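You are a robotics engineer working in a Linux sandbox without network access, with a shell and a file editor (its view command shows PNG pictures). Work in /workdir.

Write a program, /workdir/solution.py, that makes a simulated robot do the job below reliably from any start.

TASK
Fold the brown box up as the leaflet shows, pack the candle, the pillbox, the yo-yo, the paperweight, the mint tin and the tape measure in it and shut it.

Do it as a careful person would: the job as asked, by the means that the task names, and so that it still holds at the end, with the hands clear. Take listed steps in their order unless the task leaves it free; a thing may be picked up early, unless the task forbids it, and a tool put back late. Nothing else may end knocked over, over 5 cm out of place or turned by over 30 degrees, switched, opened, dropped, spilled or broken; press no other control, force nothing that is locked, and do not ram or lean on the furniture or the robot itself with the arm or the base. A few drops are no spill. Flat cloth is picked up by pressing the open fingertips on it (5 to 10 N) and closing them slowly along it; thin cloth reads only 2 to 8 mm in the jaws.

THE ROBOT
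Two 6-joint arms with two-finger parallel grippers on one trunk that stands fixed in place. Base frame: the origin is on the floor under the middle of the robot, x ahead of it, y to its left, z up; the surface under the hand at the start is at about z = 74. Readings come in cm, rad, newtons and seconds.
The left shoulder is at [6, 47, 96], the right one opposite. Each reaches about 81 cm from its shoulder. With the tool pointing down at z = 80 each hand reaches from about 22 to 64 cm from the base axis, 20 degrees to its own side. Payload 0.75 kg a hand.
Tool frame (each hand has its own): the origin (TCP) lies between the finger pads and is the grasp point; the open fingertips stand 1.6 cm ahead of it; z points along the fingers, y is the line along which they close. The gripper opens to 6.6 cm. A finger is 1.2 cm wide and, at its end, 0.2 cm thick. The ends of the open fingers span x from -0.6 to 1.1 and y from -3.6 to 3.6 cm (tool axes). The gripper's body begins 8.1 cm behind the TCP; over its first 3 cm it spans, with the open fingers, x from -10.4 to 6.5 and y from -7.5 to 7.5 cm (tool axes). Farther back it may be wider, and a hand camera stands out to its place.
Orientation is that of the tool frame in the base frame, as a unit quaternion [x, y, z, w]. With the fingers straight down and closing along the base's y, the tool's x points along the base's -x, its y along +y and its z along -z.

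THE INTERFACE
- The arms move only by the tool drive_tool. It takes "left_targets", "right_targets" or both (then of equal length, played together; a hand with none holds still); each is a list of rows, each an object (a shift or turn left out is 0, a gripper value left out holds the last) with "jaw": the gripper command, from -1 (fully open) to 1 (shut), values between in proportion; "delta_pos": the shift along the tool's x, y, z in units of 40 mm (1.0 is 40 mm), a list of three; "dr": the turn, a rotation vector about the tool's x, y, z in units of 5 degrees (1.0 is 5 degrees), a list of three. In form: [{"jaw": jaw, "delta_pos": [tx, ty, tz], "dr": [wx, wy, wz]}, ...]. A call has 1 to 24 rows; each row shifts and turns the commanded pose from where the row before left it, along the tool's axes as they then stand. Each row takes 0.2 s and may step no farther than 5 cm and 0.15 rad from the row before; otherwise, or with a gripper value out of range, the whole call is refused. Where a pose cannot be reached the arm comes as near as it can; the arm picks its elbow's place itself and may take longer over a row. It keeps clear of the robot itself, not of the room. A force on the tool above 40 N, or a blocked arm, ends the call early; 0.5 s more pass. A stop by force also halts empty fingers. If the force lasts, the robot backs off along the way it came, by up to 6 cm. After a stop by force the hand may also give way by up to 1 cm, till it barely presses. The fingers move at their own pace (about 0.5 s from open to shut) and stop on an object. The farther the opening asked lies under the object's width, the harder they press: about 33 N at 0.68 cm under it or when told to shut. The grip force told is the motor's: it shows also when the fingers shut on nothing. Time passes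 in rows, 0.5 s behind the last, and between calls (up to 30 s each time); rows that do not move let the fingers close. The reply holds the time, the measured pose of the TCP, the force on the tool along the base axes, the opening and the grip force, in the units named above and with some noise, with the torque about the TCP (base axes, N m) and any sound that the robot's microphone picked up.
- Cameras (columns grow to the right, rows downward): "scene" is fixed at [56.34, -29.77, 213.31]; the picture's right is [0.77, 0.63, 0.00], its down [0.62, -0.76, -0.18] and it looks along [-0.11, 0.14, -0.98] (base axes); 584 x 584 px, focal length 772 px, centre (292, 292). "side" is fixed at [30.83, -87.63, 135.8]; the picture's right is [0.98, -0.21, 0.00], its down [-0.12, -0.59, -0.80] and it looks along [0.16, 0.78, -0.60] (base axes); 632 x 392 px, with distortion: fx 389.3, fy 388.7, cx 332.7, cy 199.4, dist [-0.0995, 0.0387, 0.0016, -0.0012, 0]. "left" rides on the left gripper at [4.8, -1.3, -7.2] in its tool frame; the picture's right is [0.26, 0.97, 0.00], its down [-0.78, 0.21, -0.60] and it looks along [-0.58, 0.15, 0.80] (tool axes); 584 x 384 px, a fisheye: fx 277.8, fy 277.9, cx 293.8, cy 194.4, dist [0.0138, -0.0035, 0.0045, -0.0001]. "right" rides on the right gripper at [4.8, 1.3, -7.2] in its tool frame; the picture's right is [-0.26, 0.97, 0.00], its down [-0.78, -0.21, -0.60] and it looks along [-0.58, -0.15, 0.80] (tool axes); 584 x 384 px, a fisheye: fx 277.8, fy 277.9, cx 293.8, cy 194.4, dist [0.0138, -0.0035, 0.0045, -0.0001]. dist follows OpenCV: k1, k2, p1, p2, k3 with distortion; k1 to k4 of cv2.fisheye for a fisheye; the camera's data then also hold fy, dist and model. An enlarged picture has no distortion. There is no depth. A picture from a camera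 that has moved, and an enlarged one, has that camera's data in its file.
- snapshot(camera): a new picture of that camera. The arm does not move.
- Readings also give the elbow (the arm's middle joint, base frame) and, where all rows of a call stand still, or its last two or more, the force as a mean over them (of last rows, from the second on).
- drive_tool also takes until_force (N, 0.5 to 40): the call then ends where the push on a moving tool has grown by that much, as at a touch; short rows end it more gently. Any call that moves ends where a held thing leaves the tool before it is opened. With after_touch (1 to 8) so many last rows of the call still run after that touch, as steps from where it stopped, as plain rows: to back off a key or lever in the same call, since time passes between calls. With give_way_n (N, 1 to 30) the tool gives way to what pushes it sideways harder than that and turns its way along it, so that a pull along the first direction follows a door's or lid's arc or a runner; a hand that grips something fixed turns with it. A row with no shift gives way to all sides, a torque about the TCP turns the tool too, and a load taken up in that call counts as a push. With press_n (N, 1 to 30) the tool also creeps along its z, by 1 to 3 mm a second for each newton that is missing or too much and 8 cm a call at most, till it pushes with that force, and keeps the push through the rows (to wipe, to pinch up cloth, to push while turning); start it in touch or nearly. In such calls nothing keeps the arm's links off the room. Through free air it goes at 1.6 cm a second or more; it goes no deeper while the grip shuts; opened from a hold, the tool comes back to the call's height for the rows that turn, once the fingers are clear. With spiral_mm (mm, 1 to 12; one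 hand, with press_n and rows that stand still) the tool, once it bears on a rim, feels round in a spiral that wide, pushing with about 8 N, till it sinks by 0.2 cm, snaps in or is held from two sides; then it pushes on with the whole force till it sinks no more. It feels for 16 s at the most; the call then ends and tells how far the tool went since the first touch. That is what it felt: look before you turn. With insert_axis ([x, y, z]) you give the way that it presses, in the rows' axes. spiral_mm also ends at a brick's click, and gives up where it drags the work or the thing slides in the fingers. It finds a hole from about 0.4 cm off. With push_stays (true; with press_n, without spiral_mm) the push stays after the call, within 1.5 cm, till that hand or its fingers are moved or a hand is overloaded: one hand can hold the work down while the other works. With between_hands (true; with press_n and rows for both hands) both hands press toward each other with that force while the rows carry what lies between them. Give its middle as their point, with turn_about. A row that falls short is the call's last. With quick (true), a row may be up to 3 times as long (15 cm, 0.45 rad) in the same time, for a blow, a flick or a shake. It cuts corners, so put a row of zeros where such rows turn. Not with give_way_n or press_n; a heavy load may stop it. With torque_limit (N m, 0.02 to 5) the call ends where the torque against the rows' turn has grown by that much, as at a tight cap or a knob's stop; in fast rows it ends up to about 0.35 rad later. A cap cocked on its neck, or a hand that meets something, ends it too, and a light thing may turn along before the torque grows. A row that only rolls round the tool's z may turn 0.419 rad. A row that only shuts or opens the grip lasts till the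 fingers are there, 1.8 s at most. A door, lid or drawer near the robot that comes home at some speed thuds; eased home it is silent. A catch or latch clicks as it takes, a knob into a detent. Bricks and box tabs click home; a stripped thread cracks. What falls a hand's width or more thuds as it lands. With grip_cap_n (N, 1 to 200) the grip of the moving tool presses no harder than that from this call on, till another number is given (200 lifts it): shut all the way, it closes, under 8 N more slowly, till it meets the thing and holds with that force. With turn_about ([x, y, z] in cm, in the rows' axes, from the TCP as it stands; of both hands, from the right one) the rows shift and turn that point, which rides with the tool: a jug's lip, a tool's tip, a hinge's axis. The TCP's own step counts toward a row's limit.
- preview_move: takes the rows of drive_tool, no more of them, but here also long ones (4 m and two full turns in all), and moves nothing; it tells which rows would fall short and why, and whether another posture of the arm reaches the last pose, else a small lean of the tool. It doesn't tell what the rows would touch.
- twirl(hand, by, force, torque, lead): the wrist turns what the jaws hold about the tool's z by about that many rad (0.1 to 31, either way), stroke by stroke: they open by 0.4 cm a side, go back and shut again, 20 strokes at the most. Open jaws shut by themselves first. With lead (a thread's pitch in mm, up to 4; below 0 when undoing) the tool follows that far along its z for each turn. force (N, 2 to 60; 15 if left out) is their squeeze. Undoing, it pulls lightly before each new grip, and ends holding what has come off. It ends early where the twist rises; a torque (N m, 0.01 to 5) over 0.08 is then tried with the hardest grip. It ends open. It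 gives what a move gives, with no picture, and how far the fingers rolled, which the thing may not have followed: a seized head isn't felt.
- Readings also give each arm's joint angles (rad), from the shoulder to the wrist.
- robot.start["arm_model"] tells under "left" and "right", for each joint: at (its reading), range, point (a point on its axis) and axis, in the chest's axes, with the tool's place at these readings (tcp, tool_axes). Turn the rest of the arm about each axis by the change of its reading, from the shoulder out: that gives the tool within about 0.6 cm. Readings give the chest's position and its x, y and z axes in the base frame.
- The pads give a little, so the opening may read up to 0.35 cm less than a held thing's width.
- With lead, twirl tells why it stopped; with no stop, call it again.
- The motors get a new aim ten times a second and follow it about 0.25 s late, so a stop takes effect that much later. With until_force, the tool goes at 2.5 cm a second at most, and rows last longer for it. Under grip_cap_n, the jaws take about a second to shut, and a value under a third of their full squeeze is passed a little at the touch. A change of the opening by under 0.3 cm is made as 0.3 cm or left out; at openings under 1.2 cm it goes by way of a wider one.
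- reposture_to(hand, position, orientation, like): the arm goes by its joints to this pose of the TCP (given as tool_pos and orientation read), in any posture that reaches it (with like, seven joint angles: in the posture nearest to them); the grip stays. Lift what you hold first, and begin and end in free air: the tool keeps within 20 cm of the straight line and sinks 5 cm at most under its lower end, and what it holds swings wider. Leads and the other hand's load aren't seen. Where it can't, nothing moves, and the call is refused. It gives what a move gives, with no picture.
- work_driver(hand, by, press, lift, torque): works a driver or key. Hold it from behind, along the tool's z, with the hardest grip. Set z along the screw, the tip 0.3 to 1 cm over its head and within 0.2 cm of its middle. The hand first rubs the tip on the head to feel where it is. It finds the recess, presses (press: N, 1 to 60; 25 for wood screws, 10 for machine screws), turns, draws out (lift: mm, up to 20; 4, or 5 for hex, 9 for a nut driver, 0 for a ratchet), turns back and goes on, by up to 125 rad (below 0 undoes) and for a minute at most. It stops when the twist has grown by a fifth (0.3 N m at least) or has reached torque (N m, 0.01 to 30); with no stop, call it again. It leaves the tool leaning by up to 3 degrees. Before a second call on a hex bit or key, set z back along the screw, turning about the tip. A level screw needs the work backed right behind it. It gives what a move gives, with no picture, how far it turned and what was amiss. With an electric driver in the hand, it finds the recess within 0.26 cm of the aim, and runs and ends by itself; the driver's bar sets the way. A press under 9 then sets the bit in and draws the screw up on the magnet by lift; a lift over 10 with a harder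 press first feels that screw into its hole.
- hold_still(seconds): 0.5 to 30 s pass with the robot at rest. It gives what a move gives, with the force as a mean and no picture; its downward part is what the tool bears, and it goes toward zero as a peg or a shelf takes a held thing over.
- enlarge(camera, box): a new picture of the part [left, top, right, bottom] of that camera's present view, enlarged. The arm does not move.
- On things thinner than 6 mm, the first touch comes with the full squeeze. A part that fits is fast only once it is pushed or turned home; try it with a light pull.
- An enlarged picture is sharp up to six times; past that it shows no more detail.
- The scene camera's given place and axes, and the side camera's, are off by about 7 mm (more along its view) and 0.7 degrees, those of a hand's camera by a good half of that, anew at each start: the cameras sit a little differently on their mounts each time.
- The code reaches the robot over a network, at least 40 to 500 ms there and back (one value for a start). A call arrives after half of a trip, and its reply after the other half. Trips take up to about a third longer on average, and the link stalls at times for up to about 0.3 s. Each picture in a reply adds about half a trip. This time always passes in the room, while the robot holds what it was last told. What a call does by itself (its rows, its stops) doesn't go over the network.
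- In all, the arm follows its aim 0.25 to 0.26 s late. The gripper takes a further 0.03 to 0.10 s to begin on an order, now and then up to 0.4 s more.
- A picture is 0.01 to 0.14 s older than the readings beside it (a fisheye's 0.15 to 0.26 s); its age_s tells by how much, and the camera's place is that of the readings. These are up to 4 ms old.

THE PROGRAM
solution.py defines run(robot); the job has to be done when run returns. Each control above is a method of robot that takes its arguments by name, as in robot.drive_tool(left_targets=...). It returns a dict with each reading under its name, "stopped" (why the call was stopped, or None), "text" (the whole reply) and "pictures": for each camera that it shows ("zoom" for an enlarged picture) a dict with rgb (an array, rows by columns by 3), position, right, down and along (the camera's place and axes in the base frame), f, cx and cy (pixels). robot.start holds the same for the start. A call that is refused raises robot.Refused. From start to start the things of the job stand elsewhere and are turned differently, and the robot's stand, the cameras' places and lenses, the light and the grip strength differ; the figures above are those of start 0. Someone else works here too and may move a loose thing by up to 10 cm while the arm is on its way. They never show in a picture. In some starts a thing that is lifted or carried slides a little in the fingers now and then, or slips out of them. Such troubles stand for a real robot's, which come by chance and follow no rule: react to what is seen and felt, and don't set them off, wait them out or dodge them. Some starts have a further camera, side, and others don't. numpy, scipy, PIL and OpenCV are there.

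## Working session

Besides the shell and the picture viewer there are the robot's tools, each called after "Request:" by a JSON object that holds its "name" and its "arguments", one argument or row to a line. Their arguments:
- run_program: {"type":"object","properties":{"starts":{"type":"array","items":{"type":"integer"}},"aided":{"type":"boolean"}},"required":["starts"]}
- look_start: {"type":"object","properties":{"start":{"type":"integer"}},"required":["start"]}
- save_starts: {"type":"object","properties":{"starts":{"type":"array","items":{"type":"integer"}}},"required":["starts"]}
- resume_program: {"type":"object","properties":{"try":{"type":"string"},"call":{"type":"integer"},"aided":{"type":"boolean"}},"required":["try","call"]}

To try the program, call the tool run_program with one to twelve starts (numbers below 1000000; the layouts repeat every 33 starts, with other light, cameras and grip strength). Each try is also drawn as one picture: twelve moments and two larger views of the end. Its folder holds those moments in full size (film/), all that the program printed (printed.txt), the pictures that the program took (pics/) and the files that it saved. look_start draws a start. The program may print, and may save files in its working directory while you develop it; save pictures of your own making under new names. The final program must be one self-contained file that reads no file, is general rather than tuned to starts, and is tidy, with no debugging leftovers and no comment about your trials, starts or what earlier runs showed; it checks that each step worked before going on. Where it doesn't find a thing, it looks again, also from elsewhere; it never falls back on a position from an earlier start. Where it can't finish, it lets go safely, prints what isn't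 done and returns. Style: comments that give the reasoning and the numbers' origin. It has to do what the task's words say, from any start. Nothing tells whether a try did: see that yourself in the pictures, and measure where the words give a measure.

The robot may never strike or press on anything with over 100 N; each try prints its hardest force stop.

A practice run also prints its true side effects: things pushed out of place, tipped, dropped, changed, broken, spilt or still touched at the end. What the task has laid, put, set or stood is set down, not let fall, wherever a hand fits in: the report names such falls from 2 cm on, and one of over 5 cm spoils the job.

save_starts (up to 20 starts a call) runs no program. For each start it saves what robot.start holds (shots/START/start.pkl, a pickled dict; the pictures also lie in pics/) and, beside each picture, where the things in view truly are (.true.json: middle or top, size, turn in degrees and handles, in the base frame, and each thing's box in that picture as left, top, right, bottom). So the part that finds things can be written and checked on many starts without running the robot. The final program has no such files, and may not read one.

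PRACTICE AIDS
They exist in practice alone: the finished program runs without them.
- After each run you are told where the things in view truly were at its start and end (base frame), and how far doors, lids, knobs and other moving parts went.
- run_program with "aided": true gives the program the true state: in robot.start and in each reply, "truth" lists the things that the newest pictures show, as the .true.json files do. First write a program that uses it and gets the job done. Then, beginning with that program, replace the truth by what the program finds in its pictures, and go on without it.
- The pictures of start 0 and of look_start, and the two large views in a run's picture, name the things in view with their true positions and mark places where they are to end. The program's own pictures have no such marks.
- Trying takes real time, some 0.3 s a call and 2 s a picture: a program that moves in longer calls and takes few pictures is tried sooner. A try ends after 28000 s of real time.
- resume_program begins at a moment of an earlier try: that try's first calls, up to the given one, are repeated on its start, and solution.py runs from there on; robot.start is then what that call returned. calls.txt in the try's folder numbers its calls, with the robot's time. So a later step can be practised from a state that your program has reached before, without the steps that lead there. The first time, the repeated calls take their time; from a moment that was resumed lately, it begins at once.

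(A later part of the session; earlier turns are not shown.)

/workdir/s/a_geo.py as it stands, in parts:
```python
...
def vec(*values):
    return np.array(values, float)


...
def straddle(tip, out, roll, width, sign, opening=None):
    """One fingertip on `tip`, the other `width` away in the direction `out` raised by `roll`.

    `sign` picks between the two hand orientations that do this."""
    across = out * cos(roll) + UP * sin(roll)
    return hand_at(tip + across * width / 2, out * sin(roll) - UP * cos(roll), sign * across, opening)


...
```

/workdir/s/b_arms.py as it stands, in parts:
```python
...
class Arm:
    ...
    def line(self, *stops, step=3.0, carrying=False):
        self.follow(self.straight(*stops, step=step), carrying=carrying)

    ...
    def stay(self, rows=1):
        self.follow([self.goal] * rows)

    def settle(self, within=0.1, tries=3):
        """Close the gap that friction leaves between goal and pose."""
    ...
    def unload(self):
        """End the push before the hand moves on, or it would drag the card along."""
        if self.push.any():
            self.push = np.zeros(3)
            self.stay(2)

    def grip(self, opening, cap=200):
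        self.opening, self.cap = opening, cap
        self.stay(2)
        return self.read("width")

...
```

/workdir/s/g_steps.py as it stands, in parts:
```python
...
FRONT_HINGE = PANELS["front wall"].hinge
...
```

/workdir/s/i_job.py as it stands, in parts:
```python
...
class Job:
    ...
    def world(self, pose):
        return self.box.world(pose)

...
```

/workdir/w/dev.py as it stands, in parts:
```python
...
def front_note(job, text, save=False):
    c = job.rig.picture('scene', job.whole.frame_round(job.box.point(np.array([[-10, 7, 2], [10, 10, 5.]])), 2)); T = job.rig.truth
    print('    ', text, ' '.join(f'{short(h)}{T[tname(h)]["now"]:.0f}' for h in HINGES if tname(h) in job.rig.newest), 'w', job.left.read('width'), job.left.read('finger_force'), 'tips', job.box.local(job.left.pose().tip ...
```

```bash
cd /workdir; sed -n 1,330p s/g_steps.py
```

```text
# ------------------------------------------------------------------------------------------- folding steps
# All poses here are in the box frame. A step tells what room it needs, works, and is judged by the next look.

class Step:
    name = ""
    hinges = ()     # creases that the step may change a lot, in the order in which to look for them
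    tries = 4

    def done(self, job):
        raise NotImplementedError

    def will_do(self, job):
        """Whether the job can go on although the tries are used up."""
        return False

    def needs(self, box):
        raise NotImplementedError

    def run(self, job):
        raise NotImplementedError


def blend(keys, count):
    """`count` + 1 rows spread evenly through a table of key rows."""
    places = np.linspace(0, len(keys) - 1, count + 1)
    return np.array([np.interp(places, range(len(keys)), column) for column in np.transpose(keys)]).T


def tipped(degrees):
    """Fingers pointing down and by this much toward the box's front."""
    return vec(0, sin(degrees), -cos(degrees))


class Pin:
    """A hand that holds the box down by pressing on its floor."""

    def __init__(self, hand, x, y, pitches, opening):
        # The fingers close across the box, which turns the hand's bulky side away from the other hand.
        self.need = Need(hand, {k: [hand_at(vec(x, y, CARD), tipped(k), SIDE[hand] * X, opening)] for k in pitches})

    def press(self, job, glance=False):
        arm, pose = job.arms[self.need.hand], self.need.ways[job.way(self.need)][0]
        job.hover(arm, pose, glance=glance)
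        arm.line(job.world(pose), step=1.5)
        arm.bear(23)


class Flap(NamedTuple):
    hinge: np.ndarray
    out: np.ndarray
    length: float
    sign: int


FLAPS = {"far side": Flap(PANELS["far side"].hinge, X, 4.55, -1),
         "near side": Flap(PANELS["near side"].hinge, -X, 4.55, 1),
         "far wing": Flap(PANELS["far wing"].hinge, X, 3.79, -1),
         "near wing": Flap(PANELS["near wing"].hinge, -X, 3.79, 1),
         "tuck": Flap(PANELS["tuck"].hinge, -Y, 3.74, -1),
         "wall top": Flap(vec(0, 13.5, CARD / 2), Y, 4.62, 1)}      # its two creases act as one


def bend_of(box):
    return box.angles["wall top"] + box.angles["inner wall"]


class Fold(Step):
    """Fold a flap with one hand: the inner fingertip holds the card down, the outer finger folds."""
    tries = 7
    ROLL = 48           # the hand rolls outward no farther, or its finger rail meets the table
    PAD_LEAN = 6        # a finger's inner face falls back from its tip by this angle

    def __init__(self, hinge, wanted, least, bend_to):
        """The flap is to rest at `wanted` degrees, for which it is bent to `bend_to`."""
        self.name, self.hinges, self.flap = f"folding the {hinge}", (hinge,), FLAPS[hinge]
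        self.wanted, self.least, self.bend_to = wanted, least, bend_to
        flap, signs = self.flap, (self.flap.sign, -self.flap.sign)
        self.lifting = Need("right", {(sign, roll): [straddle(flap.hinge, flap.out, k, flap.length, sign)
                                                     for k in (0, roll / 2, roll)]
                                      for roll in (45, 40) for sign in signs})
        self.pinching = Need("right", {(sign, lean): [self.pinch_pose(*k, sign, lean) for k in (
            (1.5, 0, WIDE), (1.5, 24, 5.5), (1.5, self.ROLL, 5), (3.9, 0, WIDE), (3.9, self.ROLL, 1))]
            for sign in signs for lean in (0, 10, -10, 18, -18)})

    def angle(self, box):
        return bend_of(box) if self.hinges == ("wall top",) else box.angles[self.hinges[0]]

    def done(self, job):
        return self.angle(job.box) >= self.wanted

    def will_do(self, job):
        return self.angle(job.box) >= self.least

    def lies_flat(self, box):
        return self.angle(box) < 9      # the edge is then too low for a pad to get under it

    def needs(self, box):
        return [self.lifting, self.pinching] if self.lies_flat(box) else [self.pinching]

    def run(self, job):
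        (self.lift if self.lies_flat(job.box) else self.pinch)(job, job.right)

    def lift(self, job, arm):
        """Pinch the flat flap between its cut edge and the seam of its crease, and roll it up."""
        flap, (sign, top) = self.flap, job.way(self.lifting)
        width = min(flap.length + 2.1, WIDE)
        foot = flap.hinge + flap.out * (flap.length + 0.45) - UP * CARD / 2
        level = -np.degrees(CARD / width) - 0.5     # one tip on the table and one on the card

        def standing(height, roll):
            return straddle_outer(foot + UP * height, flap.out, roll, width, sign, width)

        job.hover(arm, standing(0, -6))
        arm.line(job.world(standing(0.6, -6)))
        arm.settle()
        arm.line(job.world(standing(-0.1, -6)), step=0.4)
        arm.push = -5 * UP
        arm.line(job.world(standing(0, level)))
        arm.bear(26)
        held = arm.grip(0, cap=10)
        seam = foot - flap.out * (held + width) / 2 + UP * CARD
        arm.follow(job.world(straddle(seam + UP * 0.2 * max(sin(roll), 0), flap.out, roll, held, sign))
                   for roll in np.linspace(level, top, 8)[1:])
        arm.unload()
        arm.follow(job.world(straddle(seam + UP * 0.3, flap.out, roll, gap, sign, gap))
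                   for roll, gap in blend([(top, held), (10, WIDE)], 4)[1:])

    def pinch_pose(self, inset, roll, width, sign, lean, opening=None, rise=0.0):
        tip = self.flap.hinge - self.flap.out * inset + UP * CARD / 2
        # A fingertip that rolls or leans stands on its edge or corner, a little higher.
        raised = tip + UP * (rise + 0.15 * sin(roll) + 0.6 * abs(sin(lean)))
        return straddle(raised, self.flap.out, roll, width, sign, opening).pitched(lean * sign, tip)

    def pinch_plan(self, inset, start):
        """Rows of flap angle, hand roll and opening that keep the flap's edge on one spot of the outer pad."""
        def outer_face(angle):      # root, direction and edge, seen from the inner fingertip
            way = vec(cos(angle), sin(angle))
            root = vec(inset + way[1] * CARD / 2, -(way[0] + 1) * CARD / 2)
            return root, way, root + self.flap.length * way

        spot, roll, rows = min(outer_face(start)[2][1], 2.2), 0.0, []
        for angle in np.linspace(start, self.bend_to, int(max(self.bend_to - start, 0) / 5) + 2):
            edge = outer_face(min(angle, 125))[2]
            follows = np.arctan2(edge[1], edge[0]) - np.arcsin(min(spot / np.linalg.norm(edge), 0.99))
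            roll = min(self.ROLL, max(roll, np.degrees(follows)))
            hand = np.array([(cos(roll), sin(roll)), (-sin(roll), cos(roll))])
            root, way, edge = (hand @ k for k in outer_face(angle))
            width = edge[0] - max(edge[1], 0) * np.tan(np.radians(self.PAD_LEAN))
            if root[1] < 0 < way[1] - 1e-3:     # past upright it is the fingertip that bears on the face
                width = max(width * (edge[1] > 0), root[0] - way[0] * root[1] / way[1])
            # With the flap nearly in line with the pinch, closing would only crush it.
            if rows and (width < 0.5 or (roll == self.ROLL and angle - roll < 42 and angle < 95)):
                break
            rows.append((angle, roll, width))
        return np.array(rows)

    def pinch(self, job, arm):
        """Stand the inner fingertip inside the crease and close the outer finger over the raised flap."""
        sign, lean = job.way(self.pinching)
        start = min(self.angle(job.box), 100)
        inset = min(3.9, WIDE - 0.5 - self.flap.length * cos(start) - sin(start) * CARD / 2)
        plan = self.pinch_plan(inset, start)
        _, roll, width = plan[0]

        def pose(roll, width, opening, rise=0.0):
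            return self.pinch_pose(inset, roll, width, sign, lean, opening, rise)

        job.hover(arm, pose(roll, WIDE, WIDE))
        arm.line(job.world(pose(roll, WIDE, WIDE, 0.5)))
        arm.settle(0.12, 2)
        arm.push = -5 * UP
        arm.line(job.world(pose(roll, WIDE, WIDE)))
        arm.bear(22)
        arm.cap = 10
        arm.follow(job.world(pose(roll, gap, asked)) for gap, asked in blend([(WIDE, WIDE), (width, width - 0.8)], 3)[1:])
        for first in range(1, len(plan), 6):
            part = plan[first:first + 6]
            arm.cap = 10 if part[0, 0] < 100 else 20
            arm.follow(job.world(pose(roll, width, max(width - (0.8 if angle < 100 else 0.3), 0)))
                       for angle, roll, width in part)
            _, roll, width = part[-1]
            if arm.read("width") > width + 0.4:
                break
        arm.unload()
        arm.cap = 200
        arm.follow(job.world(pose(roll, gap, gap, 0.2))
                   for roll, gap in blend([(roll, arm.read("width")), (15, WIDE)], 8)[1:])


class Ear(Step):
    """Turn an ear in: one fingertip stands on the floor and the other swings the ear round it.

    The outer finger leans away at first so that it pushes low; a push at the top would fold the side over."""
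    # Heading of the outer finger, roll, opening, share of the lean.
    SWING = blend([(-38, 6, 6.6, 1), (-20, 5, 6.3, 1), (0, 4, 5.3, 0.75), (18, 4, 3.9, 0.33), (33, 4, 2.5, 0),
                   (40, 4, 1.0, 0)], 20)

    def __init__(self, end, place):
        self.name, self.hinges = f"turning the {end} {place} ear in", (f"{end} side", f"{end} {place} ear")
        self.along, self.inward = (Y if place == "front" else -Y), -ENDS[end] * X
        self.tip = self.along * 5.8 - self.inward * (HALF_WIDTH - 2.2) + UP * CARD
        self.need = Need("right", {(lean, sign): [self.pose(row, lean, sign) for row in self.SWING[::4]]
                                   for lean in (24, 20) for sign in (1, -1)})

    def pose(self, row, lean, sign, width=None):
        heading, roll, planned, share = row
        tip, width = self.tip + UP * 0.5 * sin(lean * share), width or planned
        pose = straddle(tip, self.along * cos(heading) + self.inward * sin(heading), roll, width, sign, width)
        return pose.pitched(-lean * share * sign * self.inward[0] * self.along[1], tip)

    def done(self, job):
        return job.box.angles[self.hinges[1]] >= 55

    def will_do(self, job):
        return job.box.angles[self.hinges[1]] >= 42

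    def needs(self, box):
        return [self.need]

    def run(self, job):
        arm, way = job.right, job.way(self.need)
        start, aside = self.pose(self.SWING[0], *way), 0.3 * self.along - 1.1 * self.inward
        job.hover(arm, start.shifted(aside))
        arm.line(job.world(start.shifted(aside + 0.6 * UP)))
        arm.line(job.world(start.shifted(0.5 * UP)), step=0.6)
        arm.settle(0.15, 2)
        arm.push = -5 * UP
        arm.line(job.world(start))
        arm.bear(21)
        arm.cap = 8
        for last in range(4, len(self.SWING), 4):
            arm.follow(job.world(self.pose(row, *way)) for row in self.SWING[last - 3:last + 1])
            if arm.read("width") > self.SWING[last, 2] + 0.5:
                break
        arm.follow(job.world(self.pose(self.SWING[last - k], *way, min(WIDE, self.SWING[last, 2] + k)))
                   for k in range(1, 5))
        arm.cap = 200


FRONT_HINGE = PANELS["front wall"].hinge


class RaiseFront(Step):
    """The left finger gets under the bent-up inner wall and swings the whole strip up; the right pins the floor.

    It pushes 7.8 cm from the hinge, since a shorter lever bends the wall's top crease instead."""
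    name, hinges = "raising the front wall", ("front wall",)
    # Fingertip from the hinge (y, z) and the hand's roll.
    STROKE = [(8.2, 0.5, -40), (7.9, 1.6, -40)] + [(7.8 * cos(k), 7.8 * sin(k), -40 + (k - 22) / 3)
                                                   for k in range(22, 107, 14)]
    RETREAT = [(3, 7.8, -25), (6, 7.5, -25), (8, 12, -20)]

    def __init__(self):
        self.pin = Pin("right", 4, -2, (20,), 4)
        keys = [(11.4, 2.5, -40), (10, 0.5, -40), self.STROKE[4], self.STROKE[-1]]
        self.need = Need("left", {pitch: [self.pose(*k, pitch) for k in keys] for pitch in (0, -8, 8)})

    @staticmethod
    def pose(y, z, roll, pitch):
        tip = FRONT_HINGE + vec(0, y, z)
        return straddle_outer(tip, Y, roll, 5.5, 1, 5.5).pitched(pitch, tip)

    def done(self, job):
        return job.box.angles["front wall"] >= 32

    def needs(self, box):
        return [self.pin.need, self.need]

    def run(self, job):
        arm, pitch = job.left, job.way(self.need)
        end = max(job.box.front_profile()[0][2, 0], 7.5) + 0.7

        def through(*rows, step):
            arm.line(*(job.world(self.pose(*row, pitch)) for row in rows), step=step)

        self.pin.press(job, glance=True)
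        job.hover(arm, self.pose(end + 1.5, 2.5, -40, pitch), glance=False)
        through((end + 1.5, 2.5, -40), (end, 0.5, -40), step=2.5)
        arm.settle()
        through(*self.STROKE, step=0.7)
        through(*self.RETREAT, step=2.5)


class RollFront(Step):
    """The left hand tips the inner wall over and squeezes the roll shut, then presses its tabs into the slots.

    The right holds a side wall upright: its ear then stops the front wall at 90 degrees, as the roll needs."""
    name, hinges = "rolling the inner wall into its slots", ("front wall",)
    # Inner fingertip from the hinge (y, z) and opening. The squeeze locks itself unless it is at floor level.
    OVER = [(3.5, 6.7, 4), (1.5, 7.3, 4), (-0.5, 7.4, 4)]
    DOWN = [(-2, 7.1, 4.3), (-3.1, 6.1, 4.8), (-3.5, 4.8, 5.2)]
    IN = [(-3.5, 3.4, 5.2), (-3.1, 2.4, 4.4), (-2.9, 2.2, 3.4)]
    FLOOR = [(-2.5, 1.8, 2.8), (-2.4, 0.9, 2.7), (-2.4, 0, 2.7)]
    SQUEEZE = [(-2.4 + 0.2 * k, 0, 2.7 - 0.3 * k) for k in range(1, 9)]

    def __init__(self):
        self.holding = Need("right", {0: [self.hold(90), self.hold(90).shifted(5 * UP)]})
        keys = [(7, 6.3, 4), self.OVER[-1], self.IN[0], self.FLOOR[-1], self.SQUEEZE[-1]]
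        self.need = Need("left", {pitch: [self.pose(*k, pitch) for k in keys] for pitch in (0, -6, 6, -12, 12)})
        self.presses = 0

    @staticmethod
    def hold(angle):
        return hand_at(PANELS["near side"].hinge - 4 * Y + 1.8 * vec(-cos(angle), 0, sin(angle)), -UP, X)

    @staticmethod
    def pose(y, z, opening, pitch, x=-2.0):
        tip = FRONT_HINGE + vec(x, y, z + 0.5 * abs(sin(pitch)))
        return straddle(tip, Y, 0, max(opening, 0.97), 1, opening).pitched(pitch, tip)

    def done(self, job):
        return job.box.rolled and job.rig.clicks >= 2

    def will_do(self, job):
        return job.box.rolled

    def needs(self, box):
        return [self.need] if box.rolled else [self.holding, self.need]

    def run(self, job):
        arm, pitch, x = job.left, job.way(self.need), -2.0
        if job.box.rolled:
            # A tab that stayed out is worked on from right above it.
            self.presses += 1
            x = 5.5 * (-1) ** self.presses
            job.hover(arm, self.pose(*self.FLOOR[0], pitch, x))
            arm.line(job.world(self.pose(*self.FLOOR[0], pitch, x)))
        else:
```

```bash
cd /workdir; sed -n 330,570p s/g_steps.py; cat s/i_job.py
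```

```text
        else:
            job.rig.clicks = 0
            self.roll(job, pitch)
        self.squeeze(job, pitch, x)
        if job.rig.clicks < 2:
            self.seat(job, pitch, x)

    def through(self, job, rows, pitch, push, x=-2.0):
        job.left.push = job.box.R @ vec(*push)
        job.left.line(*(job.world(self.pose(*row, pitch, x)) for row in rows), step=0.6)

    def roll(self, job, pitch):
        holder, arm = job.right, job.left
        side = self.hold(job.box.angles["near side"]).opened(3.5)
        job.hover(holder, side)
        holder.line(job.world(side))
        holder.settle(0.15, 2)
        holder.grip(0)
        holder.line(job.world(self.hold(90)), step=1)
        holder.settle(0.15, 2)
        holder.push = -4 * UP
        holder.stay()
        (_, corner, end), _ = job.box.front_profile()
        if bend_of(job.box) < 65:
            start, over, down = (end[0] + 1.6, end[1] - 1.2, 4), self.OVER, self.DOWN
        else:       # a strip that sprang back from an earlier try already hangs over the box
            touch = corner + unit(end - corner) * 3.3
            start, over, down = (touch[0], touch[1] + 1.2, 5.2), [], [(-1.5, 5.8, 5.2), (-3, 4.6, 5.2)]
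        job.hover(arm, self.pose(*start, pitch), rise=4, glance=False)
        arm.line(job.world(self.pose(*start, pitch)))
        arm.settle(0.2, 2)
        self.through(job, over, pitch, (0, -1.5, 0))
        self.through(job, down[:2], pitch, (0, -1, -3))
        self.through(job, down[2:] + self.IN, pitch, (0, 0, -3))
        holder.unload()
        holder.grip(4)

    def squeeze(self, job, pitch, x):
        arm = job.left
        self.through(job, self.FLOOR, pitch, (0, 0, -3), x)
        for force in (8, 14):
            if arm.pose().p[2] > arm.goal.p[2] + 0.3:
                self.through(job, self.FLOOR[-1:], pitch, (0, 0, -force), x)
        self.through(job, self.SQUEEZE, pitch, (0, 0, -3), x)
        arm.unload()
        arm.grip(0)
        arm.grip(3.5)

    def seat(self, job, pitch, x):
        arm, on_top = job.left, self.pose(-0.8, RIM, 0, pitch, x)
        job.hover(arm, on_top.opened(3.5), rise=3, glance=False)
        arm.grip(0)
        arm.line(job.world(on_top.shifted(1.2 * UP)))
        arm.settle(0.1, 2)
        arm.line(job.world(on_top), step=0.5)
        for force in (18, 24, 30):
            arm.bear(force)
            if job.rig.clicks >= 2:
                break


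class BackEars(Step):
    """Squeeze the back ears flat against the sides so that they rest square; half-way in they jam the back wall."""
    name, hinges = "squaring the back ears", ("far back ear", "near back ear")

    def __init__(self):
        self.pin = Pin("left", 0, 3, (-15, -22, -5), 3)
        self.need = Need("right", {0: [self.pose(end, 2.6, y, 4.5) for end in ENDS for y in (-12, -6.4)]})

    @staticmethod
    def pose(end, inside, y, width):
        """The inner fingertip stands `inside` the side wall's crease."""
        return hand_at(vec(ENDS[end] * (HALF_WIDTH - inside + width / 2), y, 1.8), tipped(20), X, width)

    @staticmethod
    def open_ends(box, wanted):
        return [end for end in ENDS if box.angles[f"{end} back ear"] < wanted]

    def done(self, job):
        return not self.open_ends(job.box, 82)

    def will_do(self, job):
        return not self.open_ends(job.box, 72)

    def needs(self, box):
        return [self.pin.need, self.need]

    def run(self, job):
        arm, squeeze = job.right, blend([(2.6, -7, 4.5), (0.2, -6.4, 0.4)], 6)
        self.pin.press(job, glance=True)
        for end in self.open_ends(job.box, 82):
            job.hover(arm, self.pose(end, 2.6, -12, 4.5), glance=False)
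            arm.line(job.world(self.pose(end, 2.6, -12, 4.5)))
            arm.settle(0.15, 2)
            arm.line(job.world(self.pose(end, *squeeze[0])), step=1)
            arm.cap = 15
            arm.follow(job.world(self.pose(end, *row)) for row in squeeze[1:])
            arm.grip(0, cap=15)
            arm.follow([job.world(self.pose(end, *row)) for row in squeeze[::-1]]
                       + arm.straight(job.world(self.pose(end, 2.6, -10.5, 4.5)), step=0.6,
                                      start=job.world(self.pose(end, *squeeze[0]))))
            arm.cap = 200


BACK_HINGE = PANELS["back wall"].hinge


class RaiseBack(Step):
    """Swing back wall and lid upright by a wing, while the left hand pins the floor; they rest at about 30 degrees."""
    name, hinges = "raising the back wall", ("back wall",)

    def __init__(self):
        self.pin = Pin("left", 0, 3, (-15, -22, -5), 3)
        self.need = Need("right", {end: [self.pose(end, k) for k in (0, 45, 93)] for end in ENDS})

    @staticmethod
    def pose(end, angle):
        """The hand turns less than the wing, which slides round between the pads."""
        grip = BACK_HINGE + turn(X, -angle) @ (PANELS[f"{end} wing"].hinge + vec(0, 0.3, 1.55) - BACK_HINGE)
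        return hand_at(grip, tipped(25 - 0.65 * angle), X)

    def done(self, job):
        return job.box.angles["back wall"] >= 22

    def needs(self, box):
        return [self.pin.need, self.need]

    def run(self, job):
        arm, end, start = job.right, job.way(self.need), job.box.angles["back wall"]
        self.pin.press(job, glance=True)
        grip = self.pose(end, start).opened(3)
        job.hover(arm, grip.shifted(-4 * grip.R[:, 2]), rise=3, glance=False)
        arm.line(job.world(grip.shifted(-4 * grip.R[:, 2])), job.world(grip))
        arm.settle(0.15, 2)
        arm.grip(0, cap=10)
        arm.follow(job.world(self.pose(end, k)) for k in np.r_[np.linspace(start, 93, 22), np.linspace(93, 42, 12)])
        arm.grip(3)
        arm.line(arm.goal.shifted(-7 * arm.goal.R[:, 2]))


class Shut(Step):
    """The right hand pushes the lid over. The left pins the front wall with one fingertip, while the smooth back
    of its other finger funnels the sprung tuck in; that tuck then holds the lid shut."""
    name, hinges = "shutting the lid", ("back wall",)
    # Angles of the back wall and of the lid on it, up to where the tuck meets the funnel.
    SWING = [(55, 4), (88, 10), (89, 30), (89, 55), (88, 64)]
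    ALONG = 11.5        # the fingertips push this far from the lid's hinge

    def __init__(self):
        self.pushing = Need("right", {0: [self.pusher(30, 0, 1.5, 14).shifted(-7 * Y)]
                                      + [self.pusher(*k) for k in self.SWING[:-1] + [(89, 91)]]})
        self.funnel = Need("left", {pitch: [self.guide(pitch)] for pitch in (0, -8, 8)})

    @classmethod
    def pusher(cls, back, lid, off=0.0, along=None):
        slope = back + lid
        way, inward = vec(0, -cos(slope), sin(slope)), vec(0, sin(slope), cos(slope))
        pose = hand_at(BACK_HINGE + BACK_WALL * vec(0, -cos(back), sin(back)) + (along or cls.ALONG) * way + 2 * X,
                       tipped(np.clip(180 - slope, 25, 55)), X, 4)
        # A fingertip is 0.96 cm broad about a middle 0.28 cm off the tool's axis; its corner touches first.
        return pose.shifted(-inward * (off + CARD / 2 + 0.48 * abs(pose.R[:, 0] @ inward)) - 0.28 * pose.R[:, 0])

    @staticmethod
    def guide(pitch):
        tip = vec(-2, 8.25, RIM)
        return straddle_outer(tip, Y, -45, 0.9, 1, 0.9).pitched(pitch, tip)

    def done(self, job):
        return job.box.angles["back wall"] + job.box.angles["lid"] >= 174

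    def needs(self, box):
        return [self.pushing, self.funnel]

    def run(self, job):
        arm, guide = job.right, job.left
        back, lid = job.box.angles["back wall"], job.box.angles["lid"]
        on_wall = self.guide(job.way(self.funnel))
        job.hover(guide, on_wall)
        guide.line(job.world(on_wall.shifted(0.6 * UP)))
        guide.settle(0.08, 4)
        guide.line(job.world(on_wall), step=0.3)
        guide.bear(17)

        behind = self.pusher(back, lid, 1.5, 14).shifted(-7 * Y)
        job.hover(arm, behind, rise=4, glance=False)
        arm.line(job.world(behind), job.world(self.pusher(back, lid, 2.5)))
        keys = [(back, lid)] + [(b, max(k, lid)) for b, k in self.SWING if b + k > back + lid]
        arm.follow(job.world(self.pusher(*row)) for a, b in zip(keys, keys[1:])
                   for row in blend([a, b], int((sum(b) - sum(a)) / 5) + 2)[1:])
        # The tuck's edge is inside the wall once the lid is 10 degrees from level.
        for lid in np.arange(66, 96, 2):
            arm.follow([job.world(self.pusher(87.5, lid))])
            job.note(f"lid {lid}")
            if job.box.local(arm.pose().p)[2] <= self.pusher(87.5, 82).p[2]:
                break
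        guide.unload()
        guide.line(guide.goal.shifted(-6 * guide.goal.R[:, 2]))
        job.note("guide off")
        arm.line(job.world(self.pusher(89, 90)), step=0.4)
        job.note("down")
        arm.bear(18)
        job.rig.call("hold_still", seconds=8)
        job.note("pressed")
        arm.unload()
        arm.line(job.world(self.pusher(89, 90, 3)), step=0.5)
        job.note("off")


class Carry:
    """Take the box to another place: by a side wall that stands, or by pressing on the floor and sliding it."""

    def __init__(self, box):
        ways = {}
        for end, s in ENDS.items():
            angle = box.angles[f"{end} side"]
            grip = PANELS[f"{end} side"].hinge + 2.5 * vec(s * cos(angle), 0, sin(angle))
            ways.update({("grip", end, k): [hand_at(grip, -UP, k * X, 3)] for k in (-1, 1) if angle > 62})
        spots = (0,) if box.angles["far side"] > 20 else (-5, -11, 2)
        ways.update({("press", y, k): [hand_at(vec(0, y, CARD), -UP, turn(UP, k) @ Y, WIDE)]
                     for y in spots for k in (0, 90, -90)})
        self.need = Need("right", ways)

    def run(self, job, place):
        arm, ways = job.right, self.need.ways
        both = Places(job.room, np.array([job.box.origin, place.origin]), vec(job.box.yaw, place.yaw))
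        way = max(ways, key=lambda k: min(both.ease("right", ways[k]).min(), 0.5))
        pose = ways[way][0]
        job.hover(arm, pose)
        arm.line(job.world(pose), step=1.5)
        if way[0] == "grip":
            arm.grip(0)
        else:
            arm.bear(22)
        job.box = place
        arm.line(job.world(pose.opened(None)), step=1)
        arm.unload()
        arm.grip(pose.opening)


# ------------------------------------------------------------------------------------------------- the job

# Calibration views in the blank's frame: fingertips (x, y, z), turn about the vertical, lean toward -y and +x.
VIEWS = {"right": [(-5, 0, 17, 0, 0, 0), (-3, -5, 11, -69, 0, 0), (3, 5, 10, -34, 23, 11), (1, -3, 10, 69, 17, -17),
                   (5, 7, 11, 126, -6, 23), (-5, 7, 9, 57, -17, 11), (-5, -10, 9, 11, 11, -23), (7, -5, 9, 137, 23, 0)],
         "left": [(-3, 21, 17, 0, 0, -11), (-1, 17, 11, -57, 11, -17), (1, 11, 11, -34, 23, -29),
                  (-3, 19, 10, -126, 17, -6), (-1, 9, 11, -92, 6, -34), (-7, 15, 10, 34, -6, -23),
                  (3, 19, 10, 69, 23, -17), (5, 17, 10, -137, 29, -17)]}


def view_poses(hand):
    return [hand_at(vec(x, y, z), -UP, Y, WIDE).turned(spin(np.radians([b, -a, 0])) @ turn(UP, heading), vec(x, y, z))
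            for x, y, z, heading, a, b in VIEWS[hand]]


def parking_places(hand, target):
    """Poses close to the shoulder and high over the table, from which the hand's camera looks at the target."""
    places = [shoulder(hand) + turn(UP, SIDE[hand] * heading) @ vec(out, 0, -4)
              for heading in range(-45, 76, 15) for out in (27, 33)]
    toward = [unit((target - tips) * (1, 1, 0)) for tips in places]
    return [hand_at(tips, way * sin(32) - UP * cos(32), np.cross(UP, way), WIDE) for tips, way in zip(places, toward)]


class Job:
    def __init__(self, robot):
        self.rig = Rig(robot)
        self.right, self.left = self.rig.arms
        self.arms = {arm.hand: arm for arm in self.rig.arms}
        self.whole = Camera(robot.start["pictures"]["scene"], self.rig.bodies())    # kept at its true pose
        self.given_R = self.whole.R
        self.box = Box((42, -15, TABLE), 0)
        self.room, self.overviews, self.sightings = None, [], []
        self.steps = [Fold("far side", 78, 66, 155), Fold("near side", 78, 66, 155),
                      Ear("near", "front"), Ear("near", "back"), Ear("far", "back"), Ear("far", "front"),
                      Fold("wall top", 16, 12, 58), RaiseFront(), RollFront(),
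                      Fold("far wing", 85, 78, 172), Fold("near wing", 85, 78, 172), Fold("tuck", 63, 55, 128),
                      BackEars(), RaiseBack(), Shut()]

    def note(self, text):
        pass

    # ---- seeing

    def scene(self, points=None):
        """A scene picture at the camera's true pose: all of it, or enlarged round the points."""
        camera = self.rig.picture("scene", None if points is None else self.whole.frame_round(points))
        return camera.placed(self.whole.p, self.whole.R @ self.given_R.T @ camera.R)

    def hand_view(self, arm):
        camera = self.rig.picture(arm.hand)
        given = Pose(camera.p, camera.R)
        return camera.placed(*true_camera(arm.hand, arm.joints(), given, arm.zero, arm.mount)[:2]), given

    def surround(self, spare):
        edges = self.box.edges()[::8]
        return np.concatenate([edges + spare * k for k in (X, -X, Y, -Y)])

    def clear_view(self, points, watching=None):
        """Take the hands up and out of the scene camera's view of these points; one may be wanted to watch."""
        for arm in self.rig.arms:
            in_the_way = hidden_by(arm.body(), self.whole.p, points).any() or arm.pose().tips[2] < TABLE + 8
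            if not (in_the_way or arm is watching):
                continue

            def cost(pose):
                q = arm.solve(pose)
                room = (self.room.ease if self.room else ease)(arm.hand, pose.p, pose.R)
                return (30 * hidden_by(body_of(arm.hand, q), self.whole.p, points).mean() + 5 * (room < 0)
                        + abs(q - arm.joints())[:3].sum() / 4 + np.linalg.norm(pose.p - self.box.origin) / 40)

            place = min(parking_places(arm.hand, points.mean(0)), key=cost)
            if np.linalg.norm(place.p - arm.goal.p) > 1:
                arm.unload()
                arm.cap = 200
                arm.travel(place, self.headroom())

    def headroom(self):
        return max(self.box.edges()[:, 2].max() - TABLE + 4, 9)

    def look(self, hinges=()):
        """Find the box and the angles of its creases anew; `hinges` may have changed a lot."""
        for attempt in range(4):
            self.clear_view(self.surround(1 + 5 * attempt), self.right)
            if attempt:
                self.box = find_box(self.scene(), self.box, np.arange(-45, 46, 3))[0]
            fit = read_box(self.scene(self.surround(4)), self.hand_view(self.right)[0], self.box, hinges)
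            if fit.share > 0.6 and fit.camera.shows(fit.camera.project(fit.box.edges())).mean() > 0.9:
                self.box = fit.box
                return
        raise Unfinished("the box is not to be seen")

    def glance(self):
        """Check, past the arms, that nobody has moved the box while they were on their way."""
        fit = place_box(self.scene(self.surround(10)), self.box)
        if fit.share > 0.5 and np.linalg.norm(fit.box.edges() - self.box.edges(), axis=1).mean() > 0.6:
            self.box = fit.box
            raise Snag("the box has moved")

    def survey(self):
        """Find the blank, and from its outline the true pose of the scene camera."""
        for attempt in range(4):
            self.overviews.append(self.scene() if attempt else self.whole)
            self.box, score = find_box(self.overviews[-1], self.box, np.arange(-180, 180, 3))
            self.clear_view(self.surround(3) if score > 1 else Grid((25, -55), (60, 25), 5).points(TABLE).reshape(-1, 3))
            self.overviews.append(self.scene())
            self.box = find_box(self.overviews[-1], self.box, np.arange(-180, 180, 3))[0]
            camera = self.scene(self.surround(4))
            fit = fit_edges(camera, self.box, (16, 10, 6, 4, 3, 2, 2), box_play=(2, 3), camera_play=(1.0, 0.7))
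            if fit.share > 0.7:
                self.box = fit.box
                self.whole = self.whole.placed(fit.camera.p, fit.camera.R @ camera.R.T @ self.whole.R)
                self.blank = self.box
                self.map_room()
                return
        raise Unfinished("the blank is not to be seen")

    def map_room(self):
        self.room = Room([camera.placed(self.whole.p, self.whole.R) for camera in self.overviews], self.blank)

    def calibrate(self, arm):
        """Look at the blank from many sides to learn where the hand truly is."""
        views = view_poses(arm.hand)
        for k in range(2 * len(views)):
            seen = sum(sighting.hand == arm.hand for sighting in self.sightings)
            if k >= len(views) and seen >= 6:
                break
            pose = eased(arm.hand, self.world(views[k % len(views)].shifted(3 * UP * (k // len(views)))), spare=1)
            if self.room.ease(arm.hand, pose.p, pose.R) < 0:
                continue
            arm.travel(pose)
            arm.settle(0.1, 1)
            camera, given = self.hand_view(arm)
            fit = fit_edges(camera, self.box, (40, 30, 20, 14, 9, 6, 4, 3, 3), camera_play=(1, 4))
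            if fit.count >= 40 and fit.share > 0.75:
                self.sightings.append(sighting_of(arm.hand, arm.joints(), given, fit))
                self.put_right(calibrate(self.rig.arms, self.sightings, self.box.origin))
        if sum(sighting.hand == arm.hand for sighting in self.sightings) < 4:
            raise Unfinished(f"the {arm.hand} hand's camera does not find the blank")

    def put_right(self, change):
        self.sightings = [seen._replace(found=change(seen.found)) for seen in self.sightings]
        self.whole = self.whole.placed(*change(Pose(self.whole.p, self.whole.R))[:2])
        self.box, self.blank = (box.put(change(Pose(box.origin, box.R))) for box in (self.box, self.blank))

    # ---- working

    def world(self, pose):
        return self.box.world(pose)

    def way(self, need):
        return best_way(self.room, self.box, need)

    def hover(self, arm, pose, rise=7.0, glance=True):
        """Bring a hand over a pose of the box frame."""
        arm.unload()
        arm.cap = 200
        arm.travel(eased(arm.hand, self.world(pose).shifted(rise * UP), spare=-0.25), self.headroom())
        if glance:
            self.glance()

    def attempt(self, work, hinges=()):
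        try:
            work()
        except Snag as snag:
            print(f"Stopped ({snag}); looking again.")
            for arm in self.rig.arms:
                arm.back_off()
        self.look(hinges)

    def make_room(self, needs, later):
        for _ in range(3):
            carry = Carry(self.box)
            place = better_place(self.room, self.box, needs, later, carry.need)
            if place is None:
                return
            self.attempt(lambda: carry.run(self, place))

    def work_through(self, step, later):
        for _ in range(step.tries):
            if step.done(self):
                return
            self.make_room(step.needs(self.box), [need for other in later for need in other.needs(self.box)])
            self.attempt(lambda: step.run(self), step.hinges)
        if not (step.done(self) or step.will_do(self)):
            raise Unfinished(f"{step.name} does not take")

    def prepare(self):
        self.survey()
        self.calibrate(self.right)
        self.look()
        first = [need for step in self.steps[:2] for need in step.needs(self.box)]
        self.make_room(first + [self.steps[8].need._replace(ways={0: [k.shifted(6 * Y) for k in self.steps[8].need.ways[0]]})], first)
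        self.calibrate(self.left)
        self.map_room()
        self.look()

    def run(self):
        try:
            self.prepare()
            while self.steps:
                self.work_through(self.steps[0], self.steps[1:3])
                self.steps.pop(0)
        except (Unfinished, Snag, self.rig.robot.Refused) as trouble:
            print(f"Giving up: {trouble}. Not done: {', '.join(step.name for step in self.steps)}.")
            for arm in self.rig.arms:
                arm.back_off()


def run(robot):
    Job(robot).run()
```

```bash
cd /workdir; cat w/dev.py w/build.sh w/xbuild.sh w/x1.py w/last.sh; ls runs | tail -8
```

```text
# =============================================================== DEV
import pickle, builtins, traceback, time, os
np.set_printoptions(precision=2, suppress=True, linewidth=200)
_log = open('out.txt', 'w')
def print(*a): builtins.print(*a, file=_log, flush=True)
def tname(h): return 'brown box ' + h.replace('far', 'left').replace('near', 'right').replace('wing', 'lid wing').replace('tuck', 'lid flap')
def short(h): return {'front wall': 'F', 'wall top': 'T', 'inner wall': 'I', 'back wall': 'B', 'lid': 'L', 'tuck': 'K'}.get(h) or ''.join(w[0] for w in h.split())
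_call = Rig.call
def call(self, control, **k):
    r = _call(self, control, **k); self.n = getattr(self, 'n', 0) + 1
    if 'truth' in r:
        self.newest = {x['name'] for x in r['truth']}; self.truth = {**getattr(self, 'truth', {}), **{x['name']: x for x in r['truth']}}
    if control == 'drive_tool' and r.get('stopped'): print('   STOP', self.n, r['stopped'][11:70]); builtins.print('STOP', r['stopped'], file=_trace)
    if 'out of reach' in r['text']: print('   ', self.n, [l[:200] for l in r['text'].split('\n') if 'out of reach' in l])
    for l in re.findall(r'heard:.*', r['text']): print('   ', self.n, l[:80])
    return r
Rig.call = call
_trace = open('trace.txt', 'w'); JOB = []
_send = Arm.send
def send(self, rows, quick, carrying):
    goal = self.goal
    try: return _send(self, rows, quick, carrying)
    finally:
        b = JOB[0].box; builtins.print(self.rig.n, f'{self.rig.reply["time_s"]:.0f}', self.hand[0], len(rows), 'Q' * quick, b.local(goal.tips), 'e', (self.pose().tips - goal.tips) @ b.R, 'F', vec(*self.read('ft_force')).round(), f'p{np.linalg.norm(self.push):.0f} w{self.opening:.1f}/{self.read("width")} f{self.read("finger_force")}',
            'way', self.way.round().astype(int), 't', self.trim.round(1), file=_trace, flush=True)
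Arm.send = send
_pic = Rig.picture
def picture(self, camera, part=None):
    c = _pic(self, camera, part); c.raw = dict(next(iter(self.reply['pictures'].values()))); c.name = camera; return c
Rig.picture = picture
def keep(c): return dict(raw=c.raw, p=c.p, R=c.R, bodies=c.bodies, name=c.name)
def plain(b): return (b.origin, b.yaw, dict(b.angles))
ARM = ('zero', 'mount', 'way', 'trim', 'aimed', 'push', 'opening', 'cap', 'cap_sent', 'in_step')
class Dev(Job):
    def __init__(self, robot):
        JOB.append(self); self.k = 0; self.tb = None; self.data = None
        if not RESUME:
            super().__init__(robot); self.whole.raw = robot.start['pictures']['scene']; self.whole.name = 'scene'; self.rig.n = 0
            self.rig.truth = {x['name']: x for x in robot.start.get('truth', [])}; return
        s = pickle.load(open('/workdir/runs/' + RESUME, 'rb')); robot.start['pictures'] = {'scene': s['whole']['raw']}
        super().__init__(robot); cam = lambda d: Camera(d['raw'], d['bodies']).placed(d['p'], d['R'])
        self.whole = cam(s['whole']); self.whole.raw = s['whole']['raw']; self.whole.name = 'scene'
        self.box, self.blank = Box(*s['box']), Box(*s['blank']); self.tb = s['tb']; self.saved = s['overviews']
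        self.overviews = [cam(d) for d in s['overviews']]; self.map_room()
        names = [k.name for k in self.steps]; self.steps = self.steps[names.index(s['step']):]
        self.rig.n, self.rig.truth, self.rig.clicks = s['n'], s['truth'], s['clicks']
        for h, a in self.arms.items():
            a.__dict__.update(s[h][0]); a.sent, a.goal = Pose(*s[h][1]), Pose(*s[h][2])
    def mark(self, step):
        s = dict(whole=keep(self.whole), box=plain(self.box), blank=plain(self.blank), tb=self.tb, step=step.name, n=self.rig.n, truth=self.rig.truth, clicks=self.rig.clicks,
                 overviews=self.saved if RESUME else [keep(c) for c in self.overviews])
        for h, a in self.arms.items(): s[h] = ({k: getattr(a, k) for k in ARM}, tuple(a.sent), tuple(a.goal))
        pickle.dump(s, open(f'state_{self.rig.n}.pkl', 'wb'))
    def true_box(self):
        T = self.rig.truth; t = T['brown box']; b = Box((*t['centre'][:2], TABLE), t['yaw'] % 360 - 180, {h: T.get(tname(h), {}).get('now', 0) for h in HINGES})
        if tname('lid') in T:
            p = b.local(vec(*T[tname('lid')]['pivot'])); a = np.degrees(np.arctan2(p[2] - .15, -8.65 - p[1])); b.angles['back wall'] = a if a > 4 else 0
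        return b
    def store(self, kind, c, **more):
        self.k += 1
        pickle.dump(dict(kind=kind, cam=keep(c), box=plain(self.box), truth=self.rig.truth, newest=getattr(self.rig, 'newest', None), n=self.rig.n, tb=self.tb, **more), open(f'd{self.k:03d}_{kind}.pkl', 'wb'))
    def scene(self, points=None):
        self.last = super().scene(points); return self.last
    def hand_view(self, arm):
        r = super().hand_view(arm); self.slant = r[0]; return r
    def look(self, hinges=()):
        before = plain(self.box)
        try: super().look(hinges)
        finally: self.store('look', self.last, before=before, hinges=hinges, slant=keep(self.slant))
        A = self.box.angles; t = self.true_box() if self.rig.truth else None
        fr = lambda h: t and tname('lid' if h == 'back wall' else h) in self.rig.newest
        off = lambda h: fr(h) and abs(t.angles[h] - A[h]) > 3
        print(f'  look {self.rig.n} t{self.rig.reply["time_s"]:.0f}', self.box.origin[:2].round(1), round(self.box.yaw), *(['err', np.r_[self.box.origin[:2] - t.origin[:2], self.box.yaw - t.yaw].round(1)] if t and VERBOSE else []),
              ' '.join(f'{short(h)}{A[h]:.0f}' + (f'/{t.angles[h]:.0f}' if fr(h) else '') for h in HINGES if h in hinges or abs(A[h] - before[2][h]) > 3 or off(h)))
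    def glance(self):
        b = self.box
        try: super().glance()
        except Snag: print('   glance', self.rig.n, (self.box.origin - b.origin)[:2], self.box.yaw - b.yaw); self.store('glance', self.last); raise
    def note(self, text):
        if not self.rig.truth: return
        c = self.rig.picture('scene', self.whole.frame_round(self.box.point(vec(0, 3, 5) + np.array([[-12, -10, 0], [12, 10, 0], [-12, 10, 0], [12, -10, 0]])))); t = self.true_box()
        print('    ', text, ' '.join(f'{short(h)}{t.angles[h]:.0f}' for h in HINGES if tname(h) in self.rig.newest or h == 'back wall'), self.box.local(t.origin)[:2].round(1), 'tilt', self.rig.truth['brown box'].get('tilt'),
              'err', (self.right.pose().p - self.right.goal.p).round(1), self.box.local(self.left.pose().tips).round(1))
    def calibrate(self, arm):
        super().calibrate(arm); print('cal', arm.hand, len(self.sightings), np.degrees(arm.zero), arm.mount[:3], 't', self.rig.reply['time_s'])
    def prepare(self):
        if not RESUME: super().prepare()
        self.begun = True
    def way(self, need):
        w = super().way(need); e = place_of(self.room, self.box).ease(need.hand, need.ways[w])[0]
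        if e < .4 or w != next(iter(need.ways)): print('   way', need.hand[0], w, round(e, 1))
        return w
    def work_through(self, step, later):
        self.mark(step); print('STEP', self.rig.n, step.name)
        if step.name == UNTIL: raise SystemExit
        self.snags = 0
        super().work_through(step, later)
    def attempt(self, work, hinges=()):
        def w():
            try: work()
            except Snag:
                self.snags = getattr(self, 'snags', 0) + 1
                if self.snags > 2 and VERBOSE: print(traceback.format_exc()[-500:]); raise SystemExit
                raise
        super().attempt(w, hinges)
_carry = Carry.run
def carry_run(self, job, place): print('  carry to', place.origin[:2], place.yaw); _carry(self, job, place)
Carry.run = carry_run
def run(robot):
    try: Dev(robot).run()
    except SystemExit: pass
    except Exception: print(traceback.format_exc()[-900:])
def front_note(job, text, save=False):
    c = job.rig.picture('scene', job.whole.frame_round(job.box.point(np.array([[-10, 7, 2], [10, 10, 5.]])), 2)); T = job.rig.truth
    print('    ', text, ' '.join(f'{short(h)}{T[tname(h)]["now"]:.0f}' for h in HINGES if tname(h) in job.rig.newest), 'w', job.left.read('width'), job.left.read('finger_force'), 'tips', job.box.local(job.left.pose().tips), 'box', job.box.local(vec(*T['brown box']['centre'])))
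#!/bin/bash
# build.sh [TRUST] [RESUME] [UNTIL]
cd /workdir; cat s/*.py w/dev.py > solution.py
printf 'VERBOSE=%s\nRESUME="%s"\nUNTIL="%s"\n' "${1:-1}" "$2" "$3" >> solution.py
python3 -c "exec(open('/workdir/solution.py').read())"; rm -f out.txt
#!/bin/bash
# xbuild.sh RESUME EXPFILE [python assignments]: run exp(job) after loading a state
cd /workdir; w/build.sh 1 "$1" ""; cat "$2" >> solution.py; echo "$3" >> solution.py
cat >> solution.py <<'F'
def run(robot):
    try: exp(Dev(robot))
    except SystemExit: pass
    except Exception: print(traceback.format_exc()[-900:])
F
python3 -c "exec(open('/workdir/solution.py').read())"; rm -f out.txt
def exp(job):
    s = job.steps[0]; pitch = job.way(s.need)
    holder = job.right; u, g = holder.unload, holder.grip
    holder.unload = lambda: None; holder.grip = lambda o, cap=200: None if o == 4 else g(o, cap)
    s.roll(job, pitch); front_note(job, 'in'); job.mark(s); print('MARK', job.rig.n)
    u(); g(4)
    s.through(job, s.FLOOR, pitch, (0, 0, -3)); front_note(job, 'floor')
    for k in range(0, 8, 2):
        s.through(job, s.SQUEEZE[k:k + 2], pitch, (0, 0, -3)); front_note(job, f'sq{k}')
#!/bin/bash
cd /workdir; d=$(ls -d runs/* | tail -1); date; echo $d; tail -1 $d/calls.txt | cut -c1-80; ls $d/p*_*.png >/dev/null 2>&1 && python3 w/mont.py w/m.png ${1:-3} ${2:-.8} $d/p*_*.png; cat $d/out.txt | cut -c1-${3:-420}
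056_start0
056_start1
056_start5
056_start7
057_start0
057_start7
058_start0
059_start0
```

```bash
cd /workdir
cat > w/x2.py <<'E'
def sq_pose(y, z, opening, tilt, x=-2.0):
    tip = FRONT_HINGE + vec(x, y, z)
    return straddle(tip, Y, tilt, max(opening, 0.97), 1, opening)
def exp(job):
    s = job.steps[0]; holder, arm = job.right, job.left
    holder.unload(); holder.grip(4)
    arm.push = vec(0, 0, -3)
    arm.line(job.world(sq_pose(-2.5, 1.8, 2.8, TILT / 2)), job.world(sq_pose(-2.4, Z, 2.9, TILT)), step=0.6)
    arm.push = vec(0, 0, 0); arm.settle(0.08, 4); front_note(job, 'floor')
    arm.cap = 8
    arm.line(*(job.world(sq_pose(-2.4 + 0.2 * k, Z, 2.7 - 0.3 * k, TILT)) for k in range(1, 9)), step=0.6)
    for cap in (8, 12, 16, 20, 200):
        arm.grip(0, cap); arm.stay(3); front_note(job, f'cap{cap}')
    for t in (TILT - 8, TILT + 8, TILT):
        arm.line(job.world(sq_pose(-0.8, Z, 0, t)), step=0.4); arm.stay(2); front_note(job, f'tilt{t}')
    arm.grip(2); front_note(job, 'open')
E
w/xbuild.sh 059_start0/state_349.pkl w/x2.py "Z=0.7; TILT=0"
```

```text
(no output)
```

Request:
{"name": "resume_program", "arguments": {
  "try": "059_start0",
  "call": 349,
  "aided": true
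}}

```text
start 0: the program ran to its end; ended at 614 s after 32 calls; force stops 0; side effects: none; picture: runs/060_start0/film.png
truly, at the start (base frame, cm): brown box middle [41.4, -15.2, 74.1], turned -172.0 degrees; candle middle [34.2, 22.2, 76.2], turned -90.0 degrees; brown box inside top [41.5, -15.3, 74.3], turned -172.0 degrees; pillbox middle [34.2, 13.2, 75.8], turned -90.0 degrees; yo-yo middle [43.2, 22.1, 76.2], turned -90.0 degrees; paperweight middle [43.2, 13.1, 75.9], turned -90.0 degrees; mint tin middle [52.2, 22.1, 75.7], turned -90.0 degrees; tape measure middle [51.9, 13.1, 75.7], turned -90.0 degrees; blue kit board middle [43.2, 17.6, 74.4], turned -90.0 degrees; brown box right front ear middle [27.7, -5.7, 74.1], turned to -0.0 degrees (shut 90.0, open 0.0); brown box wall top middle [39.7, -1.8, 74.1], turned to -0.0 degrees (shut 90.0, open 0.0); brown box front wall middle [40.0, -4.3, 74.1], turned to -0.0 degrees (shut 90.0, open 0.0); brown box inner wall middle [39.3, 0.8, 74.1], turned to 0.0 degrees (shut 90.0, open 0.0); brown box right side middle [29.1, -16.8, 74.1], turned to 0.0 degrees (shut 90.0, open 0.0); brown box left front ear middle [52.3, -2.4, 74.1], turned to -0.0 degrees (shut 90.0, open 0.0); brown box right back ear middle [30.6, -27.6, 74.1], turned to 0.0 degrees (shut 90.0, open 0.0)
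truly, at the end (base frame, cm): brown box middle [38.4, -10.3, 74.2], turned -156.0 degrees; candle middle [34.2, 22.2, 76.2], turned -90.0 degrees; brown box inside top [38.5, -10.4, 74.3], turned -156.0 degrees; pillbox middle [34.2, 13.2, 75.8], turned -90.0 degrees; yo-yo middle [43.2, 22.1, 76.2], turned -90.0 degrees; paperweight middle [43.2, 13.1, 75.9], turned -90.0 degrees; mint tin middle [52.2, 22.1, 75.7], turned -90.0 degrees; tape measure middle [51.9, 13.1, 75.7], turned -90.0 degrees; brown box front wall middle [34.9, -2.3, 76.4], turned to 89.6 degrees (shut 90.0, open 0.0); brown box inner wall middle [35.2, -3.0, 76.6], turned to 103.2 degrees (shut 90.0, open 0.0); brown box wall top middle [35.0, -2.6, 78.7], turned to 75.6 degrees (shut 90.0, open 0.0); brown box right side middle [29.1, -14.4, 76.4], turned to 89.5 degrees (shut 90.0, open 0.0); brown box right front ear middle [28.3, -5.6, 76.4], turned to 89.6 degrees (shut 90.0, open 0.0); brown box right back ear middle [35.1, -22.1, 76.4], turned to 63.3 degrees (shut 90.0, open 0.0); brown box left front ear middle [41.7, 0.3, 76.4], turned to 89.6 degrees (shut 90.0, open 0.0); brown box back wall middle [42.9, -20.2, 74.2], turned to -0.0 degrees (shut 90.0, open 0.0)
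truly, parts that move: brown box right front ear turns from 90 (shut) to 0 (open) degrees: -0 at the start, -0 to 90.2 on the way, 89.6 at the end; brown box wall top turns from 90 (shut) to 0 (open) degrees: -0 at the start, -0 to 97.6 on the way, 75.6 at the end; brown box front wall turns from 90 (shut) to 0 (open) degrees: -0 at the start, -0 to 90.7 on the way, 89.6 at the end; brown box inner wall turns from 90 (shut) to 0 (open) degrees: 0 at the start, 0 to 109.6 on the way, 103.2 at the end; brown box right side turns from 90 (shut) to 0 (open) degrees: 0 at the start, 0 to 90.1 on the way, 89.5 at the end; brown box left front ear turns from 90 (shut) to 0 (open) degrees: -0 at the start, -0 to 107.8 on the way, 89.6 at the end; brown box right back ear turns from 90 (shut) to 0 (open) degrees: 0 at the start, 0 to 63.3 on the way, 63.3 at the end; brown box right lid wing turns from 90 (shut) to 0 (open) degrees: 0.3 at the start, 0.3 to 0.3 on the way, 0.3 at the end
```

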